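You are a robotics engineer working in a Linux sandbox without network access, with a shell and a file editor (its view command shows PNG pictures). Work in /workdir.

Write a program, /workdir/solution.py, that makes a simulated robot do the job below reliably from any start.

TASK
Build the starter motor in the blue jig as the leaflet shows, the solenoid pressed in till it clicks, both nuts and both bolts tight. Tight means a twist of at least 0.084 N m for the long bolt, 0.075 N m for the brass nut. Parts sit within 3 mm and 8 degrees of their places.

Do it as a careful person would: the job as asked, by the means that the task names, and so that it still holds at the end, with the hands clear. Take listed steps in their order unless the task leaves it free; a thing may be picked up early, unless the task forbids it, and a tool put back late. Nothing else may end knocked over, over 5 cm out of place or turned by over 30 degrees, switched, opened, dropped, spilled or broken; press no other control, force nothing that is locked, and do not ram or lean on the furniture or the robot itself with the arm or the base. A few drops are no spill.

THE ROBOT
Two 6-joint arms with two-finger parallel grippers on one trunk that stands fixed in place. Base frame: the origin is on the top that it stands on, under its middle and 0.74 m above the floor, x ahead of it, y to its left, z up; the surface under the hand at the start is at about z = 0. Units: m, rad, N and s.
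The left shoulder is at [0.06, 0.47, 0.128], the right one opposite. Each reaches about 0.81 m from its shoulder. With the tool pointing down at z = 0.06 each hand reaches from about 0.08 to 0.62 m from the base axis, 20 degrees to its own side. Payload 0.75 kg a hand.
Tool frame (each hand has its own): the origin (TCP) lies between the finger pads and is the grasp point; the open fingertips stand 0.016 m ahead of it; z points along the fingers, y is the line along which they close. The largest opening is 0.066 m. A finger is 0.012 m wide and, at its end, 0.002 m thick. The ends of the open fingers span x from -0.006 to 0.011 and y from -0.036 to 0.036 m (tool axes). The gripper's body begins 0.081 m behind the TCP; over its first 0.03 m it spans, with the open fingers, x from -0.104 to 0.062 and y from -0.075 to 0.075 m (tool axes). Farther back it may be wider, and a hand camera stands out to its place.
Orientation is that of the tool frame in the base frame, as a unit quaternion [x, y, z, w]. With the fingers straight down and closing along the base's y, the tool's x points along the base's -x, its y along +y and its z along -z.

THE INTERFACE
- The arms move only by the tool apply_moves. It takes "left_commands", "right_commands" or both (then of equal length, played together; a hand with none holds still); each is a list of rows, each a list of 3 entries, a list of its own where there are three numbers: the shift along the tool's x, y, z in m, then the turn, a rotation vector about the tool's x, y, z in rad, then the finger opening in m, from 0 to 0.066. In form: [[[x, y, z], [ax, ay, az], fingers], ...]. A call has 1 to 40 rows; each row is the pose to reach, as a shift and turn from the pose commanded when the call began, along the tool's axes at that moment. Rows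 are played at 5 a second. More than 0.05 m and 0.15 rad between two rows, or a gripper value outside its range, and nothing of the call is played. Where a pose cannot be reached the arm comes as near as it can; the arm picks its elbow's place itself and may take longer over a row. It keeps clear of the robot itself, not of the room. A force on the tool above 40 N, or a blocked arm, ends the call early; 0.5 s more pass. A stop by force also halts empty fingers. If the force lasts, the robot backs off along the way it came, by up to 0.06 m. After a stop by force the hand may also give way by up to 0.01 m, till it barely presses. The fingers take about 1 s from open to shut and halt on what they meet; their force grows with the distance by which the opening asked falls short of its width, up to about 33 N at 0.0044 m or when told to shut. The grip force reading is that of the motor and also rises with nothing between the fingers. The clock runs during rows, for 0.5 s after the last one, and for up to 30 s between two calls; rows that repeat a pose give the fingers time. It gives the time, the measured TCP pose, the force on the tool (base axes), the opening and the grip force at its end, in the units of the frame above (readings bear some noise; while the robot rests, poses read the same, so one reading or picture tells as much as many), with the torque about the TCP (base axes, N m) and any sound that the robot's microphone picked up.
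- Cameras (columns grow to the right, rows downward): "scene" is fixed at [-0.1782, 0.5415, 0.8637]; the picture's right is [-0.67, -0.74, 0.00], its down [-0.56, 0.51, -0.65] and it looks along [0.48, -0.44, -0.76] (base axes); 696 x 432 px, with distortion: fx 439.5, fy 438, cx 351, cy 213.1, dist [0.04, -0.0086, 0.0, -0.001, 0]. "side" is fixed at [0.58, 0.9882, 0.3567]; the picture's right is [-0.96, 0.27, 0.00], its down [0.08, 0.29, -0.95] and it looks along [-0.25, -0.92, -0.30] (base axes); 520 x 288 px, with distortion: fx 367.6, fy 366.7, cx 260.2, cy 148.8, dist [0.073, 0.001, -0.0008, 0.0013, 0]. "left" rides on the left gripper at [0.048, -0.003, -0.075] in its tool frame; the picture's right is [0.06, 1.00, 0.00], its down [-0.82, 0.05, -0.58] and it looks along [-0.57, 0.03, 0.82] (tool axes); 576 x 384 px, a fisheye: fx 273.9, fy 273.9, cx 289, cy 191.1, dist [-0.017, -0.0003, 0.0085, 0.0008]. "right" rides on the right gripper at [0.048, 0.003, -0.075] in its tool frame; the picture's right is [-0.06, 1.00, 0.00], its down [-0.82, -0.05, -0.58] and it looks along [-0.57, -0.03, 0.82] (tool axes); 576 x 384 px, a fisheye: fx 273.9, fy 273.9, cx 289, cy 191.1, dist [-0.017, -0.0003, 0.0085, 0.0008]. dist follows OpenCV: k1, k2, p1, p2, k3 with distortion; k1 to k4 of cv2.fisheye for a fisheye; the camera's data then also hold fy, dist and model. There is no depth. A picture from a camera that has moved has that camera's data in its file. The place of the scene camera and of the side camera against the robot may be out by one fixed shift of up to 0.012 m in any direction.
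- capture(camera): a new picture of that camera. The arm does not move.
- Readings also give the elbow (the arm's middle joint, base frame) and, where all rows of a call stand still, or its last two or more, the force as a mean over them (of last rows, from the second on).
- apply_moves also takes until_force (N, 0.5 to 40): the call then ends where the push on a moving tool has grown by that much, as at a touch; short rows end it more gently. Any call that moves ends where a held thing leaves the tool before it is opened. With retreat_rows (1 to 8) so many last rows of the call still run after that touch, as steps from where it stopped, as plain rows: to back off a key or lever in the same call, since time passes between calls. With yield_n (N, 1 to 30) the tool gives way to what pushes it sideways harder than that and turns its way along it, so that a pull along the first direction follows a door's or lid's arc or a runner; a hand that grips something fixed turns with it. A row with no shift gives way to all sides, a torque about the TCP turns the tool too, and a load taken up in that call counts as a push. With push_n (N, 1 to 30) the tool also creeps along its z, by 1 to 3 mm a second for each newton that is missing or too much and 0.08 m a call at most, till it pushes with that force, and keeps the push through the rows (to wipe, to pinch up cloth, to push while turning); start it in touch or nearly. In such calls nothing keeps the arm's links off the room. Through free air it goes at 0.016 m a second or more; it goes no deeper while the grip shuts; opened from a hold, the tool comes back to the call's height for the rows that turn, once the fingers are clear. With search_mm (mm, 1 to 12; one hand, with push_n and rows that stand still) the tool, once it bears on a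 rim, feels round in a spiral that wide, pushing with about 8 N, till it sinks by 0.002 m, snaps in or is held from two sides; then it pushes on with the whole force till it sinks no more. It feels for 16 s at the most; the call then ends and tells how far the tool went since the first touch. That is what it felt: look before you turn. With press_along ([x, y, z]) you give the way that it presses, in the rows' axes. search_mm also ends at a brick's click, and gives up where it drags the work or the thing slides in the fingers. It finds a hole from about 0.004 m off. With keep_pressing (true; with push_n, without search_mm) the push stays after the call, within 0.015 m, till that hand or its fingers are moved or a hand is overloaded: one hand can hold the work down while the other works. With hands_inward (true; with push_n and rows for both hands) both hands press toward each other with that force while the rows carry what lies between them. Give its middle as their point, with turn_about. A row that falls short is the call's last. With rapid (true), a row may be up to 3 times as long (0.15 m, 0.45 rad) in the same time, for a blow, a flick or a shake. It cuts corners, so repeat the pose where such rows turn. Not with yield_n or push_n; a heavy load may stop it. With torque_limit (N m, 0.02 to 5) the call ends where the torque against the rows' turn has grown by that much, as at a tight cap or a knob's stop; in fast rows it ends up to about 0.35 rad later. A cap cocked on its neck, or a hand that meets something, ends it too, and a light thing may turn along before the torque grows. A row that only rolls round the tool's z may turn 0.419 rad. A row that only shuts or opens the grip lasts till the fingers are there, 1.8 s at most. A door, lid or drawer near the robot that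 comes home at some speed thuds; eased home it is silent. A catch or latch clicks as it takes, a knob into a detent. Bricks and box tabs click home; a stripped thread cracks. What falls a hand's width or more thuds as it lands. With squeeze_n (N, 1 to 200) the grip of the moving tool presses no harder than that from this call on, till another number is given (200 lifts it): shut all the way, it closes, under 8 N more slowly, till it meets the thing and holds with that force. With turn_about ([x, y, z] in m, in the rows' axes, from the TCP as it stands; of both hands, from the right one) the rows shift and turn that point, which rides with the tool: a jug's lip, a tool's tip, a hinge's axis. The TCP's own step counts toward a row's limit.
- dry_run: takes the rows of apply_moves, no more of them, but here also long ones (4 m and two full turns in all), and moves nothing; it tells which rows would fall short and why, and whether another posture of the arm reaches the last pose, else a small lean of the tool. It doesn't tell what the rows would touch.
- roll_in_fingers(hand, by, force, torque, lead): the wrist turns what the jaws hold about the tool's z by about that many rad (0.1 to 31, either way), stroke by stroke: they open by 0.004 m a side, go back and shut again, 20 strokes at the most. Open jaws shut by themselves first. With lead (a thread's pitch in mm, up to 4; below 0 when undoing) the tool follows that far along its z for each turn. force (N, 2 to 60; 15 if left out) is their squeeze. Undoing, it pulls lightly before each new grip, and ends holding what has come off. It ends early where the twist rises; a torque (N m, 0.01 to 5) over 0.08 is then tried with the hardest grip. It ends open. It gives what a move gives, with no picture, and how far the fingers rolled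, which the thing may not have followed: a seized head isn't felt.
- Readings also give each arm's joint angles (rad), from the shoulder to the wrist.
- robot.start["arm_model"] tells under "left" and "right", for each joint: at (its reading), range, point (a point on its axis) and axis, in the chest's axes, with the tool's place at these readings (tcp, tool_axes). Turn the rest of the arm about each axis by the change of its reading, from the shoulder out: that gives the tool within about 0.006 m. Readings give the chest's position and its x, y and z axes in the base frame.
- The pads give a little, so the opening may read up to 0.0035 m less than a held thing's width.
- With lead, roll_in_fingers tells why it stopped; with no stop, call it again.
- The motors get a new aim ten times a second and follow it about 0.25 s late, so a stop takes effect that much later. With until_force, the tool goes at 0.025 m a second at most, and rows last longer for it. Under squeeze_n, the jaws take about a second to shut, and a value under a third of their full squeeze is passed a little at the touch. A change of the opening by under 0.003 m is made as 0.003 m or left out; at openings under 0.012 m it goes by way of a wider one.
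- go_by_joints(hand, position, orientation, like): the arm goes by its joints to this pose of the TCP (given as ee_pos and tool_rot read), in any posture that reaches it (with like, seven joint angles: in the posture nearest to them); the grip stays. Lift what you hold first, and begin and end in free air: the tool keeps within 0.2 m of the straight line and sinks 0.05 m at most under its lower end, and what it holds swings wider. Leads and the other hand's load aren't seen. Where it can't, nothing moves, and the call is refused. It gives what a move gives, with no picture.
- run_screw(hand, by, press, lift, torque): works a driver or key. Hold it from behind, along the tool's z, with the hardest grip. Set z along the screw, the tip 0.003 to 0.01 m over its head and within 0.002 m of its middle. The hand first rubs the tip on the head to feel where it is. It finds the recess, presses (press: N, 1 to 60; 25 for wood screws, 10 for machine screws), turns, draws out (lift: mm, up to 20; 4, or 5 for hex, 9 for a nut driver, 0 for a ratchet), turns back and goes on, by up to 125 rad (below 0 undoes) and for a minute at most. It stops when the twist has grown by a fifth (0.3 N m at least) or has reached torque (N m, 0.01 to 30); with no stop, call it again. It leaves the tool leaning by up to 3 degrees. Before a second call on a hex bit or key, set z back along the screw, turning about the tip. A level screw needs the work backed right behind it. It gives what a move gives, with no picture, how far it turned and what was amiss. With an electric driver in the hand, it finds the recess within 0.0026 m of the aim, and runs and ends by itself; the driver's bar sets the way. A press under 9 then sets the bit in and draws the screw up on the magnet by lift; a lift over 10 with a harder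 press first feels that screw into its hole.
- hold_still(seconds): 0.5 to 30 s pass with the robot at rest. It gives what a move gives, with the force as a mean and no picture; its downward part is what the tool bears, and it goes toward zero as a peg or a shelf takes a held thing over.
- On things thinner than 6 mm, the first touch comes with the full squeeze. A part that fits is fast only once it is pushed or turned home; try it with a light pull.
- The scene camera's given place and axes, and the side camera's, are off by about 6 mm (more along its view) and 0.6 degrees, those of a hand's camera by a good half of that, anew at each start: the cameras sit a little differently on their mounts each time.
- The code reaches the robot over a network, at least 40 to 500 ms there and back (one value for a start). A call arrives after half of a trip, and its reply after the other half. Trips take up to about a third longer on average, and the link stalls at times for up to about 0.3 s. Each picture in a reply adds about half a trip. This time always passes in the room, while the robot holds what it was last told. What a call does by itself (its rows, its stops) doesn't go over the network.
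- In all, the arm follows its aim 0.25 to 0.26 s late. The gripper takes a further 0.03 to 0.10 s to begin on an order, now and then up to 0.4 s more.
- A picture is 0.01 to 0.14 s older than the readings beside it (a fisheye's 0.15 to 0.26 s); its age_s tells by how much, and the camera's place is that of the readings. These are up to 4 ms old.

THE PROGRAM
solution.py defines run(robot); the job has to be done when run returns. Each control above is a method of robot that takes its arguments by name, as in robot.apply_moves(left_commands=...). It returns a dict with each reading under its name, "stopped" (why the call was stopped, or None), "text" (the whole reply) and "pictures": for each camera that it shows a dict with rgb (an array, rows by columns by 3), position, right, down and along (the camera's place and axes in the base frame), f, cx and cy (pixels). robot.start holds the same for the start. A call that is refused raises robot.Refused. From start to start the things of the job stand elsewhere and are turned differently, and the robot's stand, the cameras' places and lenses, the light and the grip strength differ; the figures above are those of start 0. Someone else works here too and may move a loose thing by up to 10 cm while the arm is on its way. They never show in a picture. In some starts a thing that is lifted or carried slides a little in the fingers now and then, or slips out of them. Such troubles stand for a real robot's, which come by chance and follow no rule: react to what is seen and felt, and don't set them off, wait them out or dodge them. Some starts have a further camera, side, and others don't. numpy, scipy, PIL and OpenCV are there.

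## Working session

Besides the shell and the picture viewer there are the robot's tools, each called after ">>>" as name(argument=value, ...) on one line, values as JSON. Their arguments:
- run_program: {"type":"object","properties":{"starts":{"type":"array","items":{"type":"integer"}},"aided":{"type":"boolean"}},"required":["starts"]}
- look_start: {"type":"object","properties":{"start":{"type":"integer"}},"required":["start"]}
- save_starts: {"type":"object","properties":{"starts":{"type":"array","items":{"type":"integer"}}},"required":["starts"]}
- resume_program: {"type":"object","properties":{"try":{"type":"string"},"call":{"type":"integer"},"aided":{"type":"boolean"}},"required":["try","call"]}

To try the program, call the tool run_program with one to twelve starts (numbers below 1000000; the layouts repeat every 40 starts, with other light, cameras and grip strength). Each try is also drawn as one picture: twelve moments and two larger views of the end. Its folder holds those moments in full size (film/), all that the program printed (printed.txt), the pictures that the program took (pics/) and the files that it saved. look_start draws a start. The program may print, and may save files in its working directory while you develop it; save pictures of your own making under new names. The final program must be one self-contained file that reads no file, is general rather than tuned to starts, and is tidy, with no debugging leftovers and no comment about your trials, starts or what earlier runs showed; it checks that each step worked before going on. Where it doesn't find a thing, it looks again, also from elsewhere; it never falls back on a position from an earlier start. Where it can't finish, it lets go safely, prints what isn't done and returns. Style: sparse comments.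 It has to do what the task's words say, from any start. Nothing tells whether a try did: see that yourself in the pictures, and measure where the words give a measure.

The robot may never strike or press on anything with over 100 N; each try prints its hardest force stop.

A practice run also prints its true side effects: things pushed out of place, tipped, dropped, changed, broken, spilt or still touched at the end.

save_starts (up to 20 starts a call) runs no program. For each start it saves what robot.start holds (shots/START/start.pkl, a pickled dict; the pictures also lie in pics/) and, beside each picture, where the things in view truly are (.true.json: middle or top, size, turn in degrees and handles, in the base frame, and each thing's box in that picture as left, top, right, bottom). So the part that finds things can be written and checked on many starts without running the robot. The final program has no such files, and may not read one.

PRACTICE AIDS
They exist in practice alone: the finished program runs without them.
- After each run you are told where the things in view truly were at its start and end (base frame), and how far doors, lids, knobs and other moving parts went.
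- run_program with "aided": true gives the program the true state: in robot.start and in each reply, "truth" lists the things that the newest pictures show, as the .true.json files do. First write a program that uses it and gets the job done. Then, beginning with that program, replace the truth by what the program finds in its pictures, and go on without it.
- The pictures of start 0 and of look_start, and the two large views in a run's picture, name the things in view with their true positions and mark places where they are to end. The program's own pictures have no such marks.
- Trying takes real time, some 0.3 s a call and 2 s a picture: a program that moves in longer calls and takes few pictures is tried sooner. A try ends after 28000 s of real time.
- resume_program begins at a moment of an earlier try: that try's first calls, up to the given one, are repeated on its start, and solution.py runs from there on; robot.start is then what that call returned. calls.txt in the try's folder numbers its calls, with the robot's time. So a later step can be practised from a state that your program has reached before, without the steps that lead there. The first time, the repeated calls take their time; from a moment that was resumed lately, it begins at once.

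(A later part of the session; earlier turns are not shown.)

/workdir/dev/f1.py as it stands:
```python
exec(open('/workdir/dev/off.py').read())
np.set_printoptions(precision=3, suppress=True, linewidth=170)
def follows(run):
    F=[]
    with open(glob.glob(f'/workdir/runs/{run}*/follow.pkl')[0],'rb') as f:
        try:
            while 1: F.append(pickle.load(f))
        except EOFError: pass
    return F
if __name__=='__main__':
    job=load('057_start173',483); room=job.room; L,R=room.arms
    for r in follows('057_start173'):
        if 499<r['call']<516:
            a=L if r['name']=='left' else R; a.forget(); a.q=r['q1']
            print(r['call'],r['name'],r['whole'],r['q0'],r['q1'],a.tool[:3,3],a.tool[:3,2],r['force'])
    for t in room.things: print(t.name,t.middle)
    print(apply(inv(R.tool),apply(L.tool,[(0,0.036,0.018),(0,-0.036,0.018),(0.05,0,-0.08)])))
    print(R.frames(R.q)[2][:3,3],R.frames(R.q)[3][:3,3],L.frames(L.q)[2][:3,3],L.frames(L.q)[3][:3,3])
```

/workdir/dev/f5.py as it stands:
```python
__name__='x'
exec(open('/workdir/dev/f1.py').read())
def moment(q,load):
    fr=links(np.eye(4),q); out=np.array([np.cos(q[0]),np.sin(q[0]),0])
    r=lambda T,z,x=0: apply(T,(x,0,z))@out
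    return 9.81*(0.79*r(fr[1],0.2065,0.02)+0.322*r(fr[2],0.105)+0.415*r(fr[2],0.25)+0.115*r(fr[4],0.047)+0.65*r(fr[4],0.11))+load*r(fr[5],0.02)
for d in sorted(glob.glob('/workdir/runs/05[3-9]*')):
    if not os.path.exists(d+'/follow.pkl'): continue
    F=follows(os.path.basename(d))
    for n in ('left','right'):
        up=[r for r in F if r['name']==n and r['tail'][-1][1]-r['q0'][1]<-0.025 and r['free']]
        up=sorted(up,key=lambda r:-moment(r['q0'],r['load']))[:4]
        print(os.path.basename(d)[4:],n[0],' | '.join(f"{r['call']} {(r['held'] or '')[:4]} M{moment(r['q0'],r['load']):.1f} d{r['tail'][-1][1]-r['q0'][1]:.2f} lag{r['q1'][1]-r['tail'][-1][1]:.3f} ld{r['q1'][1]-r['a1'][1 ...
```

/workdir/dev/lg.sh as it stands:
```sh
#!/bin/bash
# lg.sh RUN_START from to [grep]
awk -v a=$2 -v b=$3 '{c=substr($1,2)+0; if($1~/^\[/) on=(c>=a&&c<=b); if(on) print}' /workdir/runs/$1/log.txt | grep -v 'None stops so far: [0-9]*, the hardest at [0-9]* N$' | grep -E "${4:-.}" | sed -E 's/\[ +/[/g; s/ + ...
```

```bash
cd /workdir; python3 dev/f5.py 2>&1 | cut -c1-230 | tail -72
```

```text
start103 l 791 nut M8.2 d-0.04 lag0.008 ld0.007 | 795 nut M8.1 d-0.15 lag0.030 ld0.033 | 796 nut M7.8 d-0.03 lag0.036 ld0.031 | 799 nut M7.8 d-0.07 lag0.015 ld0.046
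start103 r 724  M7.4 d-0.21 lag-0.016 ld0.002 | 770  M7.3 d-0.13 lag-0.002 ld0.032 | 726  M5.1 d-0.80 lag-0.020 ld0.013 | 741 brus M2.3 d-0.12 lag-0.008 ld0.013
start128 l 455 arma M9.3 d-0.03 lag0.011 ld0.048 | 249 carr M9.2 d-0.17 lag0.002 ld0.042 | 381 plan M8.5 d-0.03 lag0.012 ld0.035 | 250 carr M8.4 d-0.06 lag-0.007 ld0.034
start128 r 605 sole M11.6 d-0.05 lag-0.001 ld0.052 | 608 sole M11.5 d-0.55 lag-0.002 ld0.049 | 609 sole M9.6 d-0.17 lag-0.005 ld0.044 | 751 nut M8.9 d-0.04 lag0.003 ld0.037
start129 l 111 nose M9.9 d-0.04 lag0.021 ld0.053 | 124 nose M9.7 d-0.11 lag0.003 ld0.052 | 102 nose M8.8 d-0.03 lag0.014 ld0.045 | 105 nose M8.8 d-0.04 lag0.019 ld0.030 STOP
start129 r 733 barr M9.4 d-0.06 lag0.018 ld0.063 | 825 sole M8.7 d-0.06 lag0.000 ld0.050 | 828 sole M8.6 d-0.32 lag0.001 ld0.051 | 829 sole M7.9 d-0.17 lag0.002 ld0.055
start132 l 1320 cove M9.9 d-0.03 lag0.015 ld0.047 | 1324 cove M9.9 d-0.53 lag-0.000 ld0.040 | 1399 bolt M9.3 d-0.42 lag0.011 ld0.041 | 463 arma M9.0 d-0.03 lag0.015 ld0.053
start132 r 637 sole M10.0 d-0.04 lag0.001 ld0.049 | 640 sole M9.9 d-0.33 lag0.000 ld0.050 | 592 plun M9.9 d-0.32 lag0.003 ld0.045 | 593 plun M8.7 d-0.12 lag0.000 ld0.025
start144 l 1466  M8.7 d-0.59 lag0.002 ld0.031 | 1453  M8.7 d-0.57 lag-0.005 ld0.027 | 1410  M8.7 d-0.57 lag0.007 ld0.036 | 1400  M8.7 d-0.57 lag0.003 ld0.032
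start144 r 355 plan M9.9 d-0.03 lag0.013 ld0.044 | 358 plan M9.9 d-0.62 lag0.001 ld0.039 | 906 sole M9.4 d-0.03 lag0.003 ld0.050 | 909 sole M9.4 d-0.17 lag-0.006 ld0.042
start146 l 145 pini M9.0 d-0.05 lag0.003 ld0.043 | 190 ring M8.6 d-0.03 lag0.008 ld0.040 | 192 ring M8.6 d-0.44 lag-0.002 ld0.034 | 232  M7.9 d-0.03 lag0.003 ld0.040
start146 r 29  M7.9 d-1.05 lag-0.005 ld0.018 | 13  M7.7 d-1.06 lag-0.002 ld0.016 | 70  M7.0 d-0.18 lag0.005 ld0.026 | 76  M6.6 d-0.25 lag0.001 ld0.023
start147 l 588 arma M9.5 d-0.04 lag0.021 ld0.058 | 354 ring M8.7 d-0.04 lag0.007 ld0.041 | 440  M8.7 d-0.05 lag0.010 ld0.035 | 181  M8.7 d-0.18 lag0.009 ld0.039
start147 r 625 barr M11.5 d-0.34 lag-0.001 ld0.045 | 639 barr M9.6 d-0.03 lag0.017 ld0.051 | 626 barr M9.5 d-0.11 lag-0.006 ld0.040 | 391 carr M8.9 d-0.21 lag0.009 ld0.041
start148 l 109 nose M10.2 d-0.03 lag0.011 ld0.051 | 108 nose M10.1 d-0.03 lag0.031 ld0.058 | 1055  M8.8 d-0.73 lag-0.002 ld0.029 | 1094  M8.8 d-0.74 lag-0.002 ld0.028
start148 r 165 pini M9.9 d-0.05 lag0.024 ld0.052 | 169 pini M9.8 d-0.34 lag0.002 ld0.043 | 391 plan M8.8 d-0.05 lag0.011 ld0.041 | 394 plan M8.7 d-0.22 lag-0.004 ld0.034
start157 l 109 nose M10.1 d-0.11 lag0.022 ld0.054 | 115 nose M9.8 d-0.15 lag0.003 ld0.050 | 531 plan M8.9 d-0.03 lag0.007 ld0.039 | 533 plan M8.9 d-0.50 lag-0.004 ld0.032
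start157 r 402  M9.0 d-0.11 lag0.017 ld0.038 | 711 barr M9.0 d-0.03 lag0.007 ld0.042 | 715 barr M8.9 d-0.25 lag-0.008 ld0.029 | 810 sole M8.9 d-0.05 lag0.003 ld0.041
start158 l 2658  M8.7 d-0.81 lag0.003 ld0.030 | 344 plan M8.6 d-0.05 lag0.014 ld0.046 | 356 plan M8.6 d-0.03 lag0.008 ld0.043 | 4517  M8.6 d-0.64 lag-0.001 ld0.009
start158 r 2857 bear M8.9 d-0.27 lag-0.012 ld0.006 | 4719 bear M8.9 d-0.29 lag-0.004 ld0.049 | 4716 bear M8.9 d-0.03 lag0.016 ld0.060 | 2955 bear M8.9 d-0.16 lag0.005 ld0.051
start163 l 111 nose M10.3 d-0.03 lag0.016 ld0.056 | 231  M8.7 d-0.39 lag0.004 ld0.043 | 784  M8.7 d-0.03 lag0.007 ld0.047 | 749  M8.7 d-0.05 lag0.013 ld0.049
start163 r 486  M8.8 d-0.03 lag0.009 ld0.022 | 488  M8.8 d-0.51 lag0.003 ld0.035 | 557  M8.5 d-0.24 lag0.018 ld0.038 | 13  M8.3 d-1.23 lag0.001 ld0.019
start173 l 220 ring M8.6 d-0.03 lag0.010 ld0.039 | 223 ring M8.6 d-0.13 lag-0.005 ld0.030 | 517  M8.6 d-1.29 lag-0.011 ld0.002 | 451 bear M8.5 d-0.03 lag0.010 ld0.040
start173 r 504 arma M10.8 d-0.23 lag0.223 ld0.035 STOP | 506 arma M10.6 d-0.22 lag0.192 ld0.034 STOP | 510 arma M10.4 d-0.18 lag0.157 ld0.036 STOP | 512 arma M10.3 d-0.15 lag0.140 ld0.036 STOP
start175 l 316  M8.8 d-0.55 lag-0.003 ld0.034 | 378 plan M8.5 d-0.06 lag-0.013 ld0.025 | 218  M8.5 d-0.41 lag0.004 ld0.034 | 213  M8.3 d-0.40 lag-0.003 ld0.033
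start175 r 33  M7.7 d-0.95 lag0.002 ld0.018 | 75  M7.0 d-0.16 lag0.010 ld0.034 | 355  M6.8 d-0.06 lag0.003 ld0.030 | 356  M6.5 d-0.79 lag-0.011 ld0.017
start176 l 110 nose M9.9 d-0.14 lag0.034 ld0.055 | 111 nose M9.5 d-0.03 lag0.013 ld0.049 | 116 nose M9.4 d-0.10 lag0.004 ld0.048 | 1285  M8.7 d-1.00 lag-0.012 ld0.003
start176 r 568 barr M9.4 d-0.03 lag-0.011 ld0.035 | 773  M9.1 d-0.06 lag0.021 ld0.052 | 790  M9.0 d-0.16 lag-0.011 ld0.010 | 563 barr M9.0 d-0.03 lag0.004 ld0.045
start177 l 575 arma M10.1 d-0.03 lag0.015 ld0.054 | 113 nose M10.0 d-0.03 lag0.018 ld0.049 | 277 carr M9.5 d-0.05 lag0.009 ld0.045 | 279 carr M9.4 d-0.61 lag-0.009 ld0.031
start177 r 529 bear M9.1 d-0.46 lag-0.002 ld0.038 | 1113 cove M8.7 d-0.03 lag0.009 ld0.041 | 1116 cove M8.7 d-0.40 lag-0.006 ld0.030 | 435 plan M8.4 d-0.04 lag0.011 ld0.039
start178 l 269 carr M9.0 d-0.18 lag-0.001 ld0.039 | 374  M9.0 d-0.87 lag-0.000 ld0.024 | 102 nose M8.8 d-0.03 lag0.015 ld0.043 | 26  M8.5 d-1.24 lag-0.007 ld0.019
start178 r 671 sole M12.1 d-0.04 lag0.001 ld0.042 | 674 sole M12.0 d-0.42 lag0.417 ld0.030 STOP | 676 sole M11.9 d-0.55 lag0.008 ld0.047 | 144 pini M9.6 d-0.14 lag0.013 ld0.047
start179 l 500 arma M9.9 d-0.06 lag0.005 ld0.051 | 501 arma M9.5 d-0.06 lag-0.001 ld0.047 | 148 pini M9.2 d-0.23 lag-0.003 ld0.039 | 504 arma M9.0 d-0.03 lag0.002 ld0.050
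start179 r 678 sole M10.9 d-0.04 lag0.002 ld0.056 | 680 sole M10.9 d-0.17 lag-0.002 ld0.051 | 681 sole M9.6 d-0.15 lag-0.004 ld0.047 | 711 sole M9.0 d-0.06 lag0.003 ld0.051
start180 l 109 nose M9.8 d-0.03 lag0.024 ld0.054 | 677  M9.0 d-0.17 lag0.013 ld0.035 | 687 plan M8.7 d-0.05 lag0.012 ld0.037 | 691 plan M8.7 d-0.28 lag-0.001 ld0.032
start180 r 148 pini M9.2 d-0.18 lag0.008 ld0.044 | 451  M9.1 d-0.17 lag0.012 ld0.035 | 484 plan M9.1 d-0.61 lag-0.001 ld0.032 | 499  M8.9 d-0.32 lag0.010 ld0.034
start181 l 503 arma M9.7 d-0.03 lag0.022 ld0.057 | 199 ring M9.1 d-0.15 lag0.004 ld0.036 | 1413  M8.8 d-0.89 lag0.000 ld0.027 | 587  M8.7 d-0.57 lag-0.008 ld0.004
start181 r 415 plan M10.1 d-0.03 lag0.015 ld0.045 | 419 plan M10.1 d-0.47 lag0.000 ld0.039 | 141 pini M10.1 d-0.29 lag0.023 ld0.044 | 539 barr M9.5 d-0.05 lag0.003 ld0.037
start173 l 483  M8.1 d-1.09 lag-0.013 ld0.019
start173 r 516 arma M10.7 d-0.20 lag0.204 ld0.036 STOP | 519 arma M10.7 d-0.20 lag0.202 ld0.038 STOP | 522 arma M10.7 d-0.15 lag0.150 ld0.039 STOP | 525 arma M10.7 d-0.15 lag0.148 ld0.039 STOP
```

```bash
cd /workdir; W=200 dev/lg.sh 057_start173 480 720 | grep -v "study\|^$" | head -70; cat runs/058*/printed.txt | head -60
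```

```text
[483 747s] inspect bearing [-0.3 0.7 1.2 1.3 0.9 0.4] 0.53 0.55
[483 747s] TRUTH [('nose casting', [0.324, -0.045, 0.079], -90.0, 0), ('bearing plate', [0.325, -0.03, 0.125], 155.0, 0)]
[483 747s] CHECKPOINT place armature rss 356 483 real 785 wait 507 cpu 98
[483 747s] plan right [np.int64(20), np.int64(10)] True -0.40 -0.40 [0. 20.]
[487 764s] locate armature [0.2 -1.3 -0.9] [0.4 0.9 -2.1] tool [1.6 0.2 -3.8 -0.2 -0. -0.1] 0.62
[494 772s] locate armature [0.3 -0.4 0.9] [-0.6 -0.4 -0.2] tool [-0.1 -0.1 1.3 0. 0.1 0. ] 0.59
[497 777s] at grasp [-0.1 -0. 0.5 0.1 0.2 -0.1] [2.2 7.1 -1.2]
[500 781s] gap 27.40 27.80 31.50 [-0.9 0.8 -0.7 0.1 0.2 -0.1]
[502 783s] held armature [0.5 -1. 1.6 -0.9 -0.7 0.2] 0.59 0.59 0.00 
[502 783s] insert -0.00 [0. 6.]
[504 790s] route True 17 tilt 0.00 [1.2 0.7 0.9 0.3 1.3 2.3] [0.9 0.4 0.9 0.3 1.6 2.1] 0.21
[505 792s] reply apply_moves stopped in row 4 (right hand): the force on the tool passed its limit at 40 N (the readings are from after the stop); the commanded pose is now the measured one 
[506 793s] route True 19 tilt 0.00 [1.2 0.7 1. 0.3 1.3 2.3] [0.9 0.4 0.9 0.3 1.6 2.1] 0.37
[507 796s] reply apply_moves stopped in row 9 (right hand): the arm was blocked; the commanded pose is now the measured one 
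[507 796s] TROUBLE in insert the right arm was stopped on its way
[508 798s] insert -0.00 [0. 6.]
[510 800s] route True 16 tilt 0.00 [1.1 0.6 0.9 0.3 1.4 2.2] [0.9 0.4 0.9 0.3 1.6 2.1] 0.30
[511 802s] reply apply_moves stopped in row 5 (right hand): the force on the tool passed its limit at 40 N (the readings are from after the stop); the commanded pose is now the measured one 
[512 803s] route True 16 tilt 0.00 [1.1 0.6 0.9 0.3 1.4 2.2] [0.9 0.4 0.9 0.3 1.6 2.1] 0.22
[513 805s] reply apply_moves stopped in row 7 (right hand): the arm was blocked; the commanded pose is now the measured one 
[513 805s] TROUBLE in insert the right arm was stopped on its way
[514 807s] rest -inf [165.3 -143.7 22.2 -81.4 -38.3 0. ] -1.15 0
[514 807s] TROUBLE no place was found to set the armature down
[515 811s] rest -inf [165.3 -143.7 22.2 -81.4 -38.3 0. ] -1.15 0
[515 811s] TROUBLE no place was found to set the armature down
[516 814s] rest -inf [165.3 -143.7 22.2 -81.4 -38.3 0. ] -1.15 0
[516 814s] TROUBLE no place was found to set the armature down
[516 814s] rest -inf [165.3 -143.7 22.2 -81.4 -38.3 0. ] -1.15 0
[516 814s] TROUBLE no place was found to set the armature down
[516 814s] rest -inf [165.3 -143.7 22.2 -81.4 -38.3 0. ] -1.15 0
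[516 814s] TROUBLE no place was found to set the armature down
[516 814s] rest -inf [165.3 -143.7 22.2 -81.4 -38.3 0. ] -1.15 0
[516 814s] TROUBLE no place was found to set the armature down
[516 814s] rest -inf [165.3 -143.7 22.2 -81.4 -38.3 0. ] -1.15 0
[516 814s] TROUBLE no place was found to set the armature down
[516 814s] rest -inf [165.3 -143.7 22.2 -81.4 -38.3 0. ] -1.15 0
[516 814s] TROUBLE no place was found to set the armature down
[516 814s] rest -inf [165.3 -143.7 22.2 -81.4 -38.3 0. ] -1.15 0
[516 814s] TROUBLE no place was found to set the armature down
[516 814s] rest -inf [165.3 -143.7 22.2 -81.4 -38.3 0. ] -1.15 0
[516 814s] TROUBLE no place was found to set the armature down
[516 814s] rest -inf [165.3 -143.7 22.2 -81.4 -38.3 0. ] -1.15 0
[516 814s] TROUBLE no place was found to set the armature down
[516 814s] rest -inf [165.3 -143.7 22.2 -81.4 -38.3 0. ] -1.15 0
[516 814s] TROUBLE no place was found to set the armature down
[516 814s] FAILED place armature the armature couldn't be put in its place: no place was found to set the armature down
[516 814s] rest -inf [165.3 -143.7 22.2 -81.4 -38.3 0. ] -1.15 0
[516 814s] rest -inf [165.3 -143.7 22.2 -81.4 -38.3 0. ] -1.15 0
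[516 814s] rest -inf [165.3 -143.7 22.2 -81.4 -38.3 0. ] -1.15 0
[519 842s] lower 100.00 [-0.4 -2.1 -14.3] [10. 21. -1.4] 27.40
[520 844s] lower 74.97 [-2.1 -1.3 -8.5] [7.8 15. -4.3] 27.40
[521 846s] lower 55.42 [-0.4 -1.6 -8.8] [6.9 15.5 -4.8] 27.40
[522 847s] lower 34.96 [-0.6 -2.8 -6.2] [6.6 11.7 -6.2] 27.40
[523 849s] lower 19.18 [-1.9 0.9 1.7] [4.5 10. -1.7] 27.40
[524 850s] lower 10.46 [-3.2 5. 9.1] [4.3 11.3 2.4] 27.40
stopped  820 16
```

```bash
cd /workdir; cat dev/opt.py | head -60; cat runs/058*/log.txt | cut -c1-220 | head -60
```

```text
RESUME='/workdir/runs/057_start173/state_483.pkl'
STOP=1
[483 0s] CHECKPOINT place armature rss 135 483 real 451 wait 0 cpu 1
[483 0s] plan right [np.int64(20), np.int64(10)] True -0.40 -0.40 [ 0. 20.]
[487 764s] locate armature [ 0.1 -1.4 -1. ] [ 0.7  0.8 -3.7] tool [ 1.8  0.2 -4.4 -0.2 -0.  -0.1] 0.63
[491 769s] locate armature [ 0.  -0.3  1.2] [-0.8 -0.1 -0. ] tool [-0.6  0.1  2.1 -0.   0.1 -0. ] 0.61
[497 777s] at grasp [-0.4 -0.1  1.   0.2 -0.   0.1] [ 1.8  7.  -0.7]
[500 781s] gap 27.40 27.80 31.70 [-3.3  1.2  0.8 -0.1 -0.4 -0.2]
[502 783s] held armature [-1.2  2.9  4.1  1.3  0.4  0.3] 0.64 0.64 0.00 
[502 783s] insert -0.00 [0. 6.]
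[502 783s] start 1 q [1.1848 0.6696 0.9443 0.2529 1.2515 2.375 ] lead [-0.0001 -0.0523 -0.0324  0.0067  0.0048  0.0052] F [  1.7   3.1 -10.3]
[503 784s] up True q [1.1847 0.6683 0.9209 0.2528 1.2697 2.377 ] lead [-0.0001 -0.0591 -0.009   0.0068 -0.0133  0.0032] F [ 1.1  4.9 -7.7]
[504 785s] up True q [1.1845 0.668  0.9203 0.2528 1.2643 2.382 ] lead [ 0.0001 -0.0668 -0.0084  0.0067 -0.0079 -0.0018] F [ 5.5 14.5 -6.3]
[505 786s] up True q [1.1845 0.6668 0.9223 0.2528 1.2604 2.381 ] lead [ 0.0001 -0.0736 -0.0104  0.0067 -0.004  -0.0008] F [ 5.4 12.7 -9.3]
[506 787s] up True q [1.1847 0.6665 0.9298 0.2529 1.2551 2.382 ] lead [-0.0001 -0.0812 -0.0179  0.0066  0.0013 -0.0018] F [10.5 26.  -6.7]
[507 788s] up True q [1.1848 0.6659 0.9312 0.251  1.2617 2.381 ] lead [-0.0002 -0.0887 -0.0193  0.0085 -0.0054 -0.0008] F [ 8.3 20.  -9.1]
[508 789s] up True q [1.1849 0.664  0.9319 0.251  1.2604 2.382 ] lead [-0.0003 -0.0948 -0.02    0.0086 -0.0041 -0.0018] F [ 9.4 24.8 -8.3]
[509 790s] up True q [1.1848 0.6636 0.9312 0.251  1.2569 2.382 ] lead [-0.0002 -0.1024 -0.0193  0.0085 -0.0006 -0.0018] F [ 10.   27.  -10.3]
[510 791s] up True q [1.1848 0.6623 0.932  0.251  1.2573 2.382 ] lead [-0.0002 -0.109  -0.0201  0.0086 -0.001  -0.0018] F [  9.6  24.1 -11.3]
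[511 792s] up True q [1.1848 0.661  0.9306 0.2499 1.2606 2.382 ] lead [-0.0002 -0.1158 -0.0187  0.0097 -0.0042 -0.0018] F [  8.7  22.6 -12.4]
[512 793s] up True q [1.1852 0.6608 0.9291 0.2511 1.2572 2.382 ] lead [-0.0006 -0.1236 -0.0172  0.0085 -0.0008 -0.0018] F [ 13.2  32.7 -11.3]
[513 795s] back True q [1.1847 0.6607 0.9482 0.2599 1.2443 2.374 ] lead [-0.0027 -0.0144 -0.0149  0.0099  0.0026 -0.0003] F [ 1.1  0.7 -3.4]
[514 798s]   reply apply_moves stopped in row 11 (right hand): the force on the tool passed its limit at 40 N (the readings are from after the stop); the commanded pose is now the measured one 
[514 798s] lift 0.03 False q [1.1343 0.6583 0.9531 0.2601 1.337  2.37  ] lead [-0.     -0.0328 -0.0203  0.0129  0.0024  0.0013] F [ 0.5  0.9 -3.8]
[515 799s] found False q [1.1343 0.6584 0.9534 0.2651 1.3402 2.37  ] lead [-0.0001 -0.0329 -0.0206  0.0079 -0.0008  0.0013] F [ 0.5  0.1 -6.9]
[516 801s] back True q [1.181  0.6739 0.9286 0.2617 1.2616 2.372 ] lead [ 0.0064 -0.0241 -0.013   0.0007 -0.0121  0.0066] F [ -4.1 -12.   -8.4]
[517 803s]   reply apply_moves stopped in row 6 (right hand): the force on the tool passed its limit at 40 N (the readings are from after the stop); the commanded pose is now the measured one 
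[517 803s] lift 0.06 False q [1.1477 0.6735 0.9665 0.26   1.3068 2.374 ] lead [ 0.0022 -0.0355 -0.0109  0.0074 -0.0037  0.0031] F [ 1.4  1.2 -4. ]
[518 804s] found False q [1.1507 0.6731 0.9676 0.2582 1.312  2.374 ] lead [-0.0008 -0.0351 -0.012   0.0092 -0.009   0.0031] F [-3.5 -6.6 -8.5]
[519 806s] back True q [1.1833 0.6734 0.9463 0.2551 1.2446 2.375 ] lead [ 0.0064 -0.053  -0.0209  0.0018 -0.0014  0.0054] F [ 5.5 10.8 -5.6]
[520 807s]   reply apply_moves stopped in row 4 (right hand): the force on the tool passed its limit at 40 N (the readings are from after the stop); the commanded pose is now the measured one 
[520 807s] lift 0.15 False q [1.1434 0.672  0.9705 0.2511 1.3195 2.377 ] lead [ 0.0031 -0.0379 -0.0121  0.0054  0.001   0.0031] F [-0.4 -0.7 -5. ]
[521 808s] found False q [1.1501 0.6718 0.9706 0.25   1.3217 2.379 ] lead [-0.0035 -0.0377 -0.0121  0.0065 -0.0011  0.0011] F [ 2.2  7.1 -5.1]
[522 810s] back True q [1.189  0.672  0.9472 0.2511 1.2433 2.377 ] lead [ 0.0016 -0.054  -0.0231  0.0097  0.0045 -0.0011] F [ 5.8 13.5 -5.8]
[523 812s]   reply apply_moves stopped in row 8 (right hand): the force on the tool passed its limit at 40 N (the readings are from after the stop); the commanded pose is now the measured one 
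[523 812s] lift both 0.06 False q [1.1865 0.6699 0.9227 0.2528 1.3738 2.372 ] lead [ 0.0004 -0.0394 -0.014   0.007   0.0064  0.0019] F [ 0.4 -1.  -3.7]
[524 814s] found False q [1.187  0.6699 0.9228 0.251  1.3768 2.372 ] lead [-0.0001 -0.0394 -0.014   0.0088  0.0033  0.0019] F [ 1.3  5.6 -6.6]
[525 815s] back True q [1.1861 0.669  0.9422 0.2527 1.2626 2.377 ] lead [-0.0035 -0.0393 -0.0044  0.0092 -0.0094  0.0021] F [ 2.9  8.  -4.4]
[526 817s]   reply apply_moves stopped in row 5 (right hand): the force on the tool passed its limit at 40 N (the readings are from after the stop); the commanded pose is now the measured one 
[526 817s] lift both 0.15 False q [1.1855 0.668  0.9093 0.251  1.3974 2.375 ] lead [-0.0004 -0.0394 -0.0125  0.007  -0.0006  0.0006] F [ 0.5  1.7 -4.3]
[527 818s] found False q [1.1852 0.6675 0.9103 0.251  1.4045 2.375 ] lead [-0.0002 -0.039  -0.0135  0.0071 -0.0078  0.0006] F [-1.5 -4.3 -9.2]
[528 820s] back True q [1.184  0.671  0.9457 0.2534 1.2553 2.374 ] lead [-0.0023 -0.0279 -0.0065  0.0087 -0.0094  0.0016] F [ 0.1  0.3 -6.1]
```

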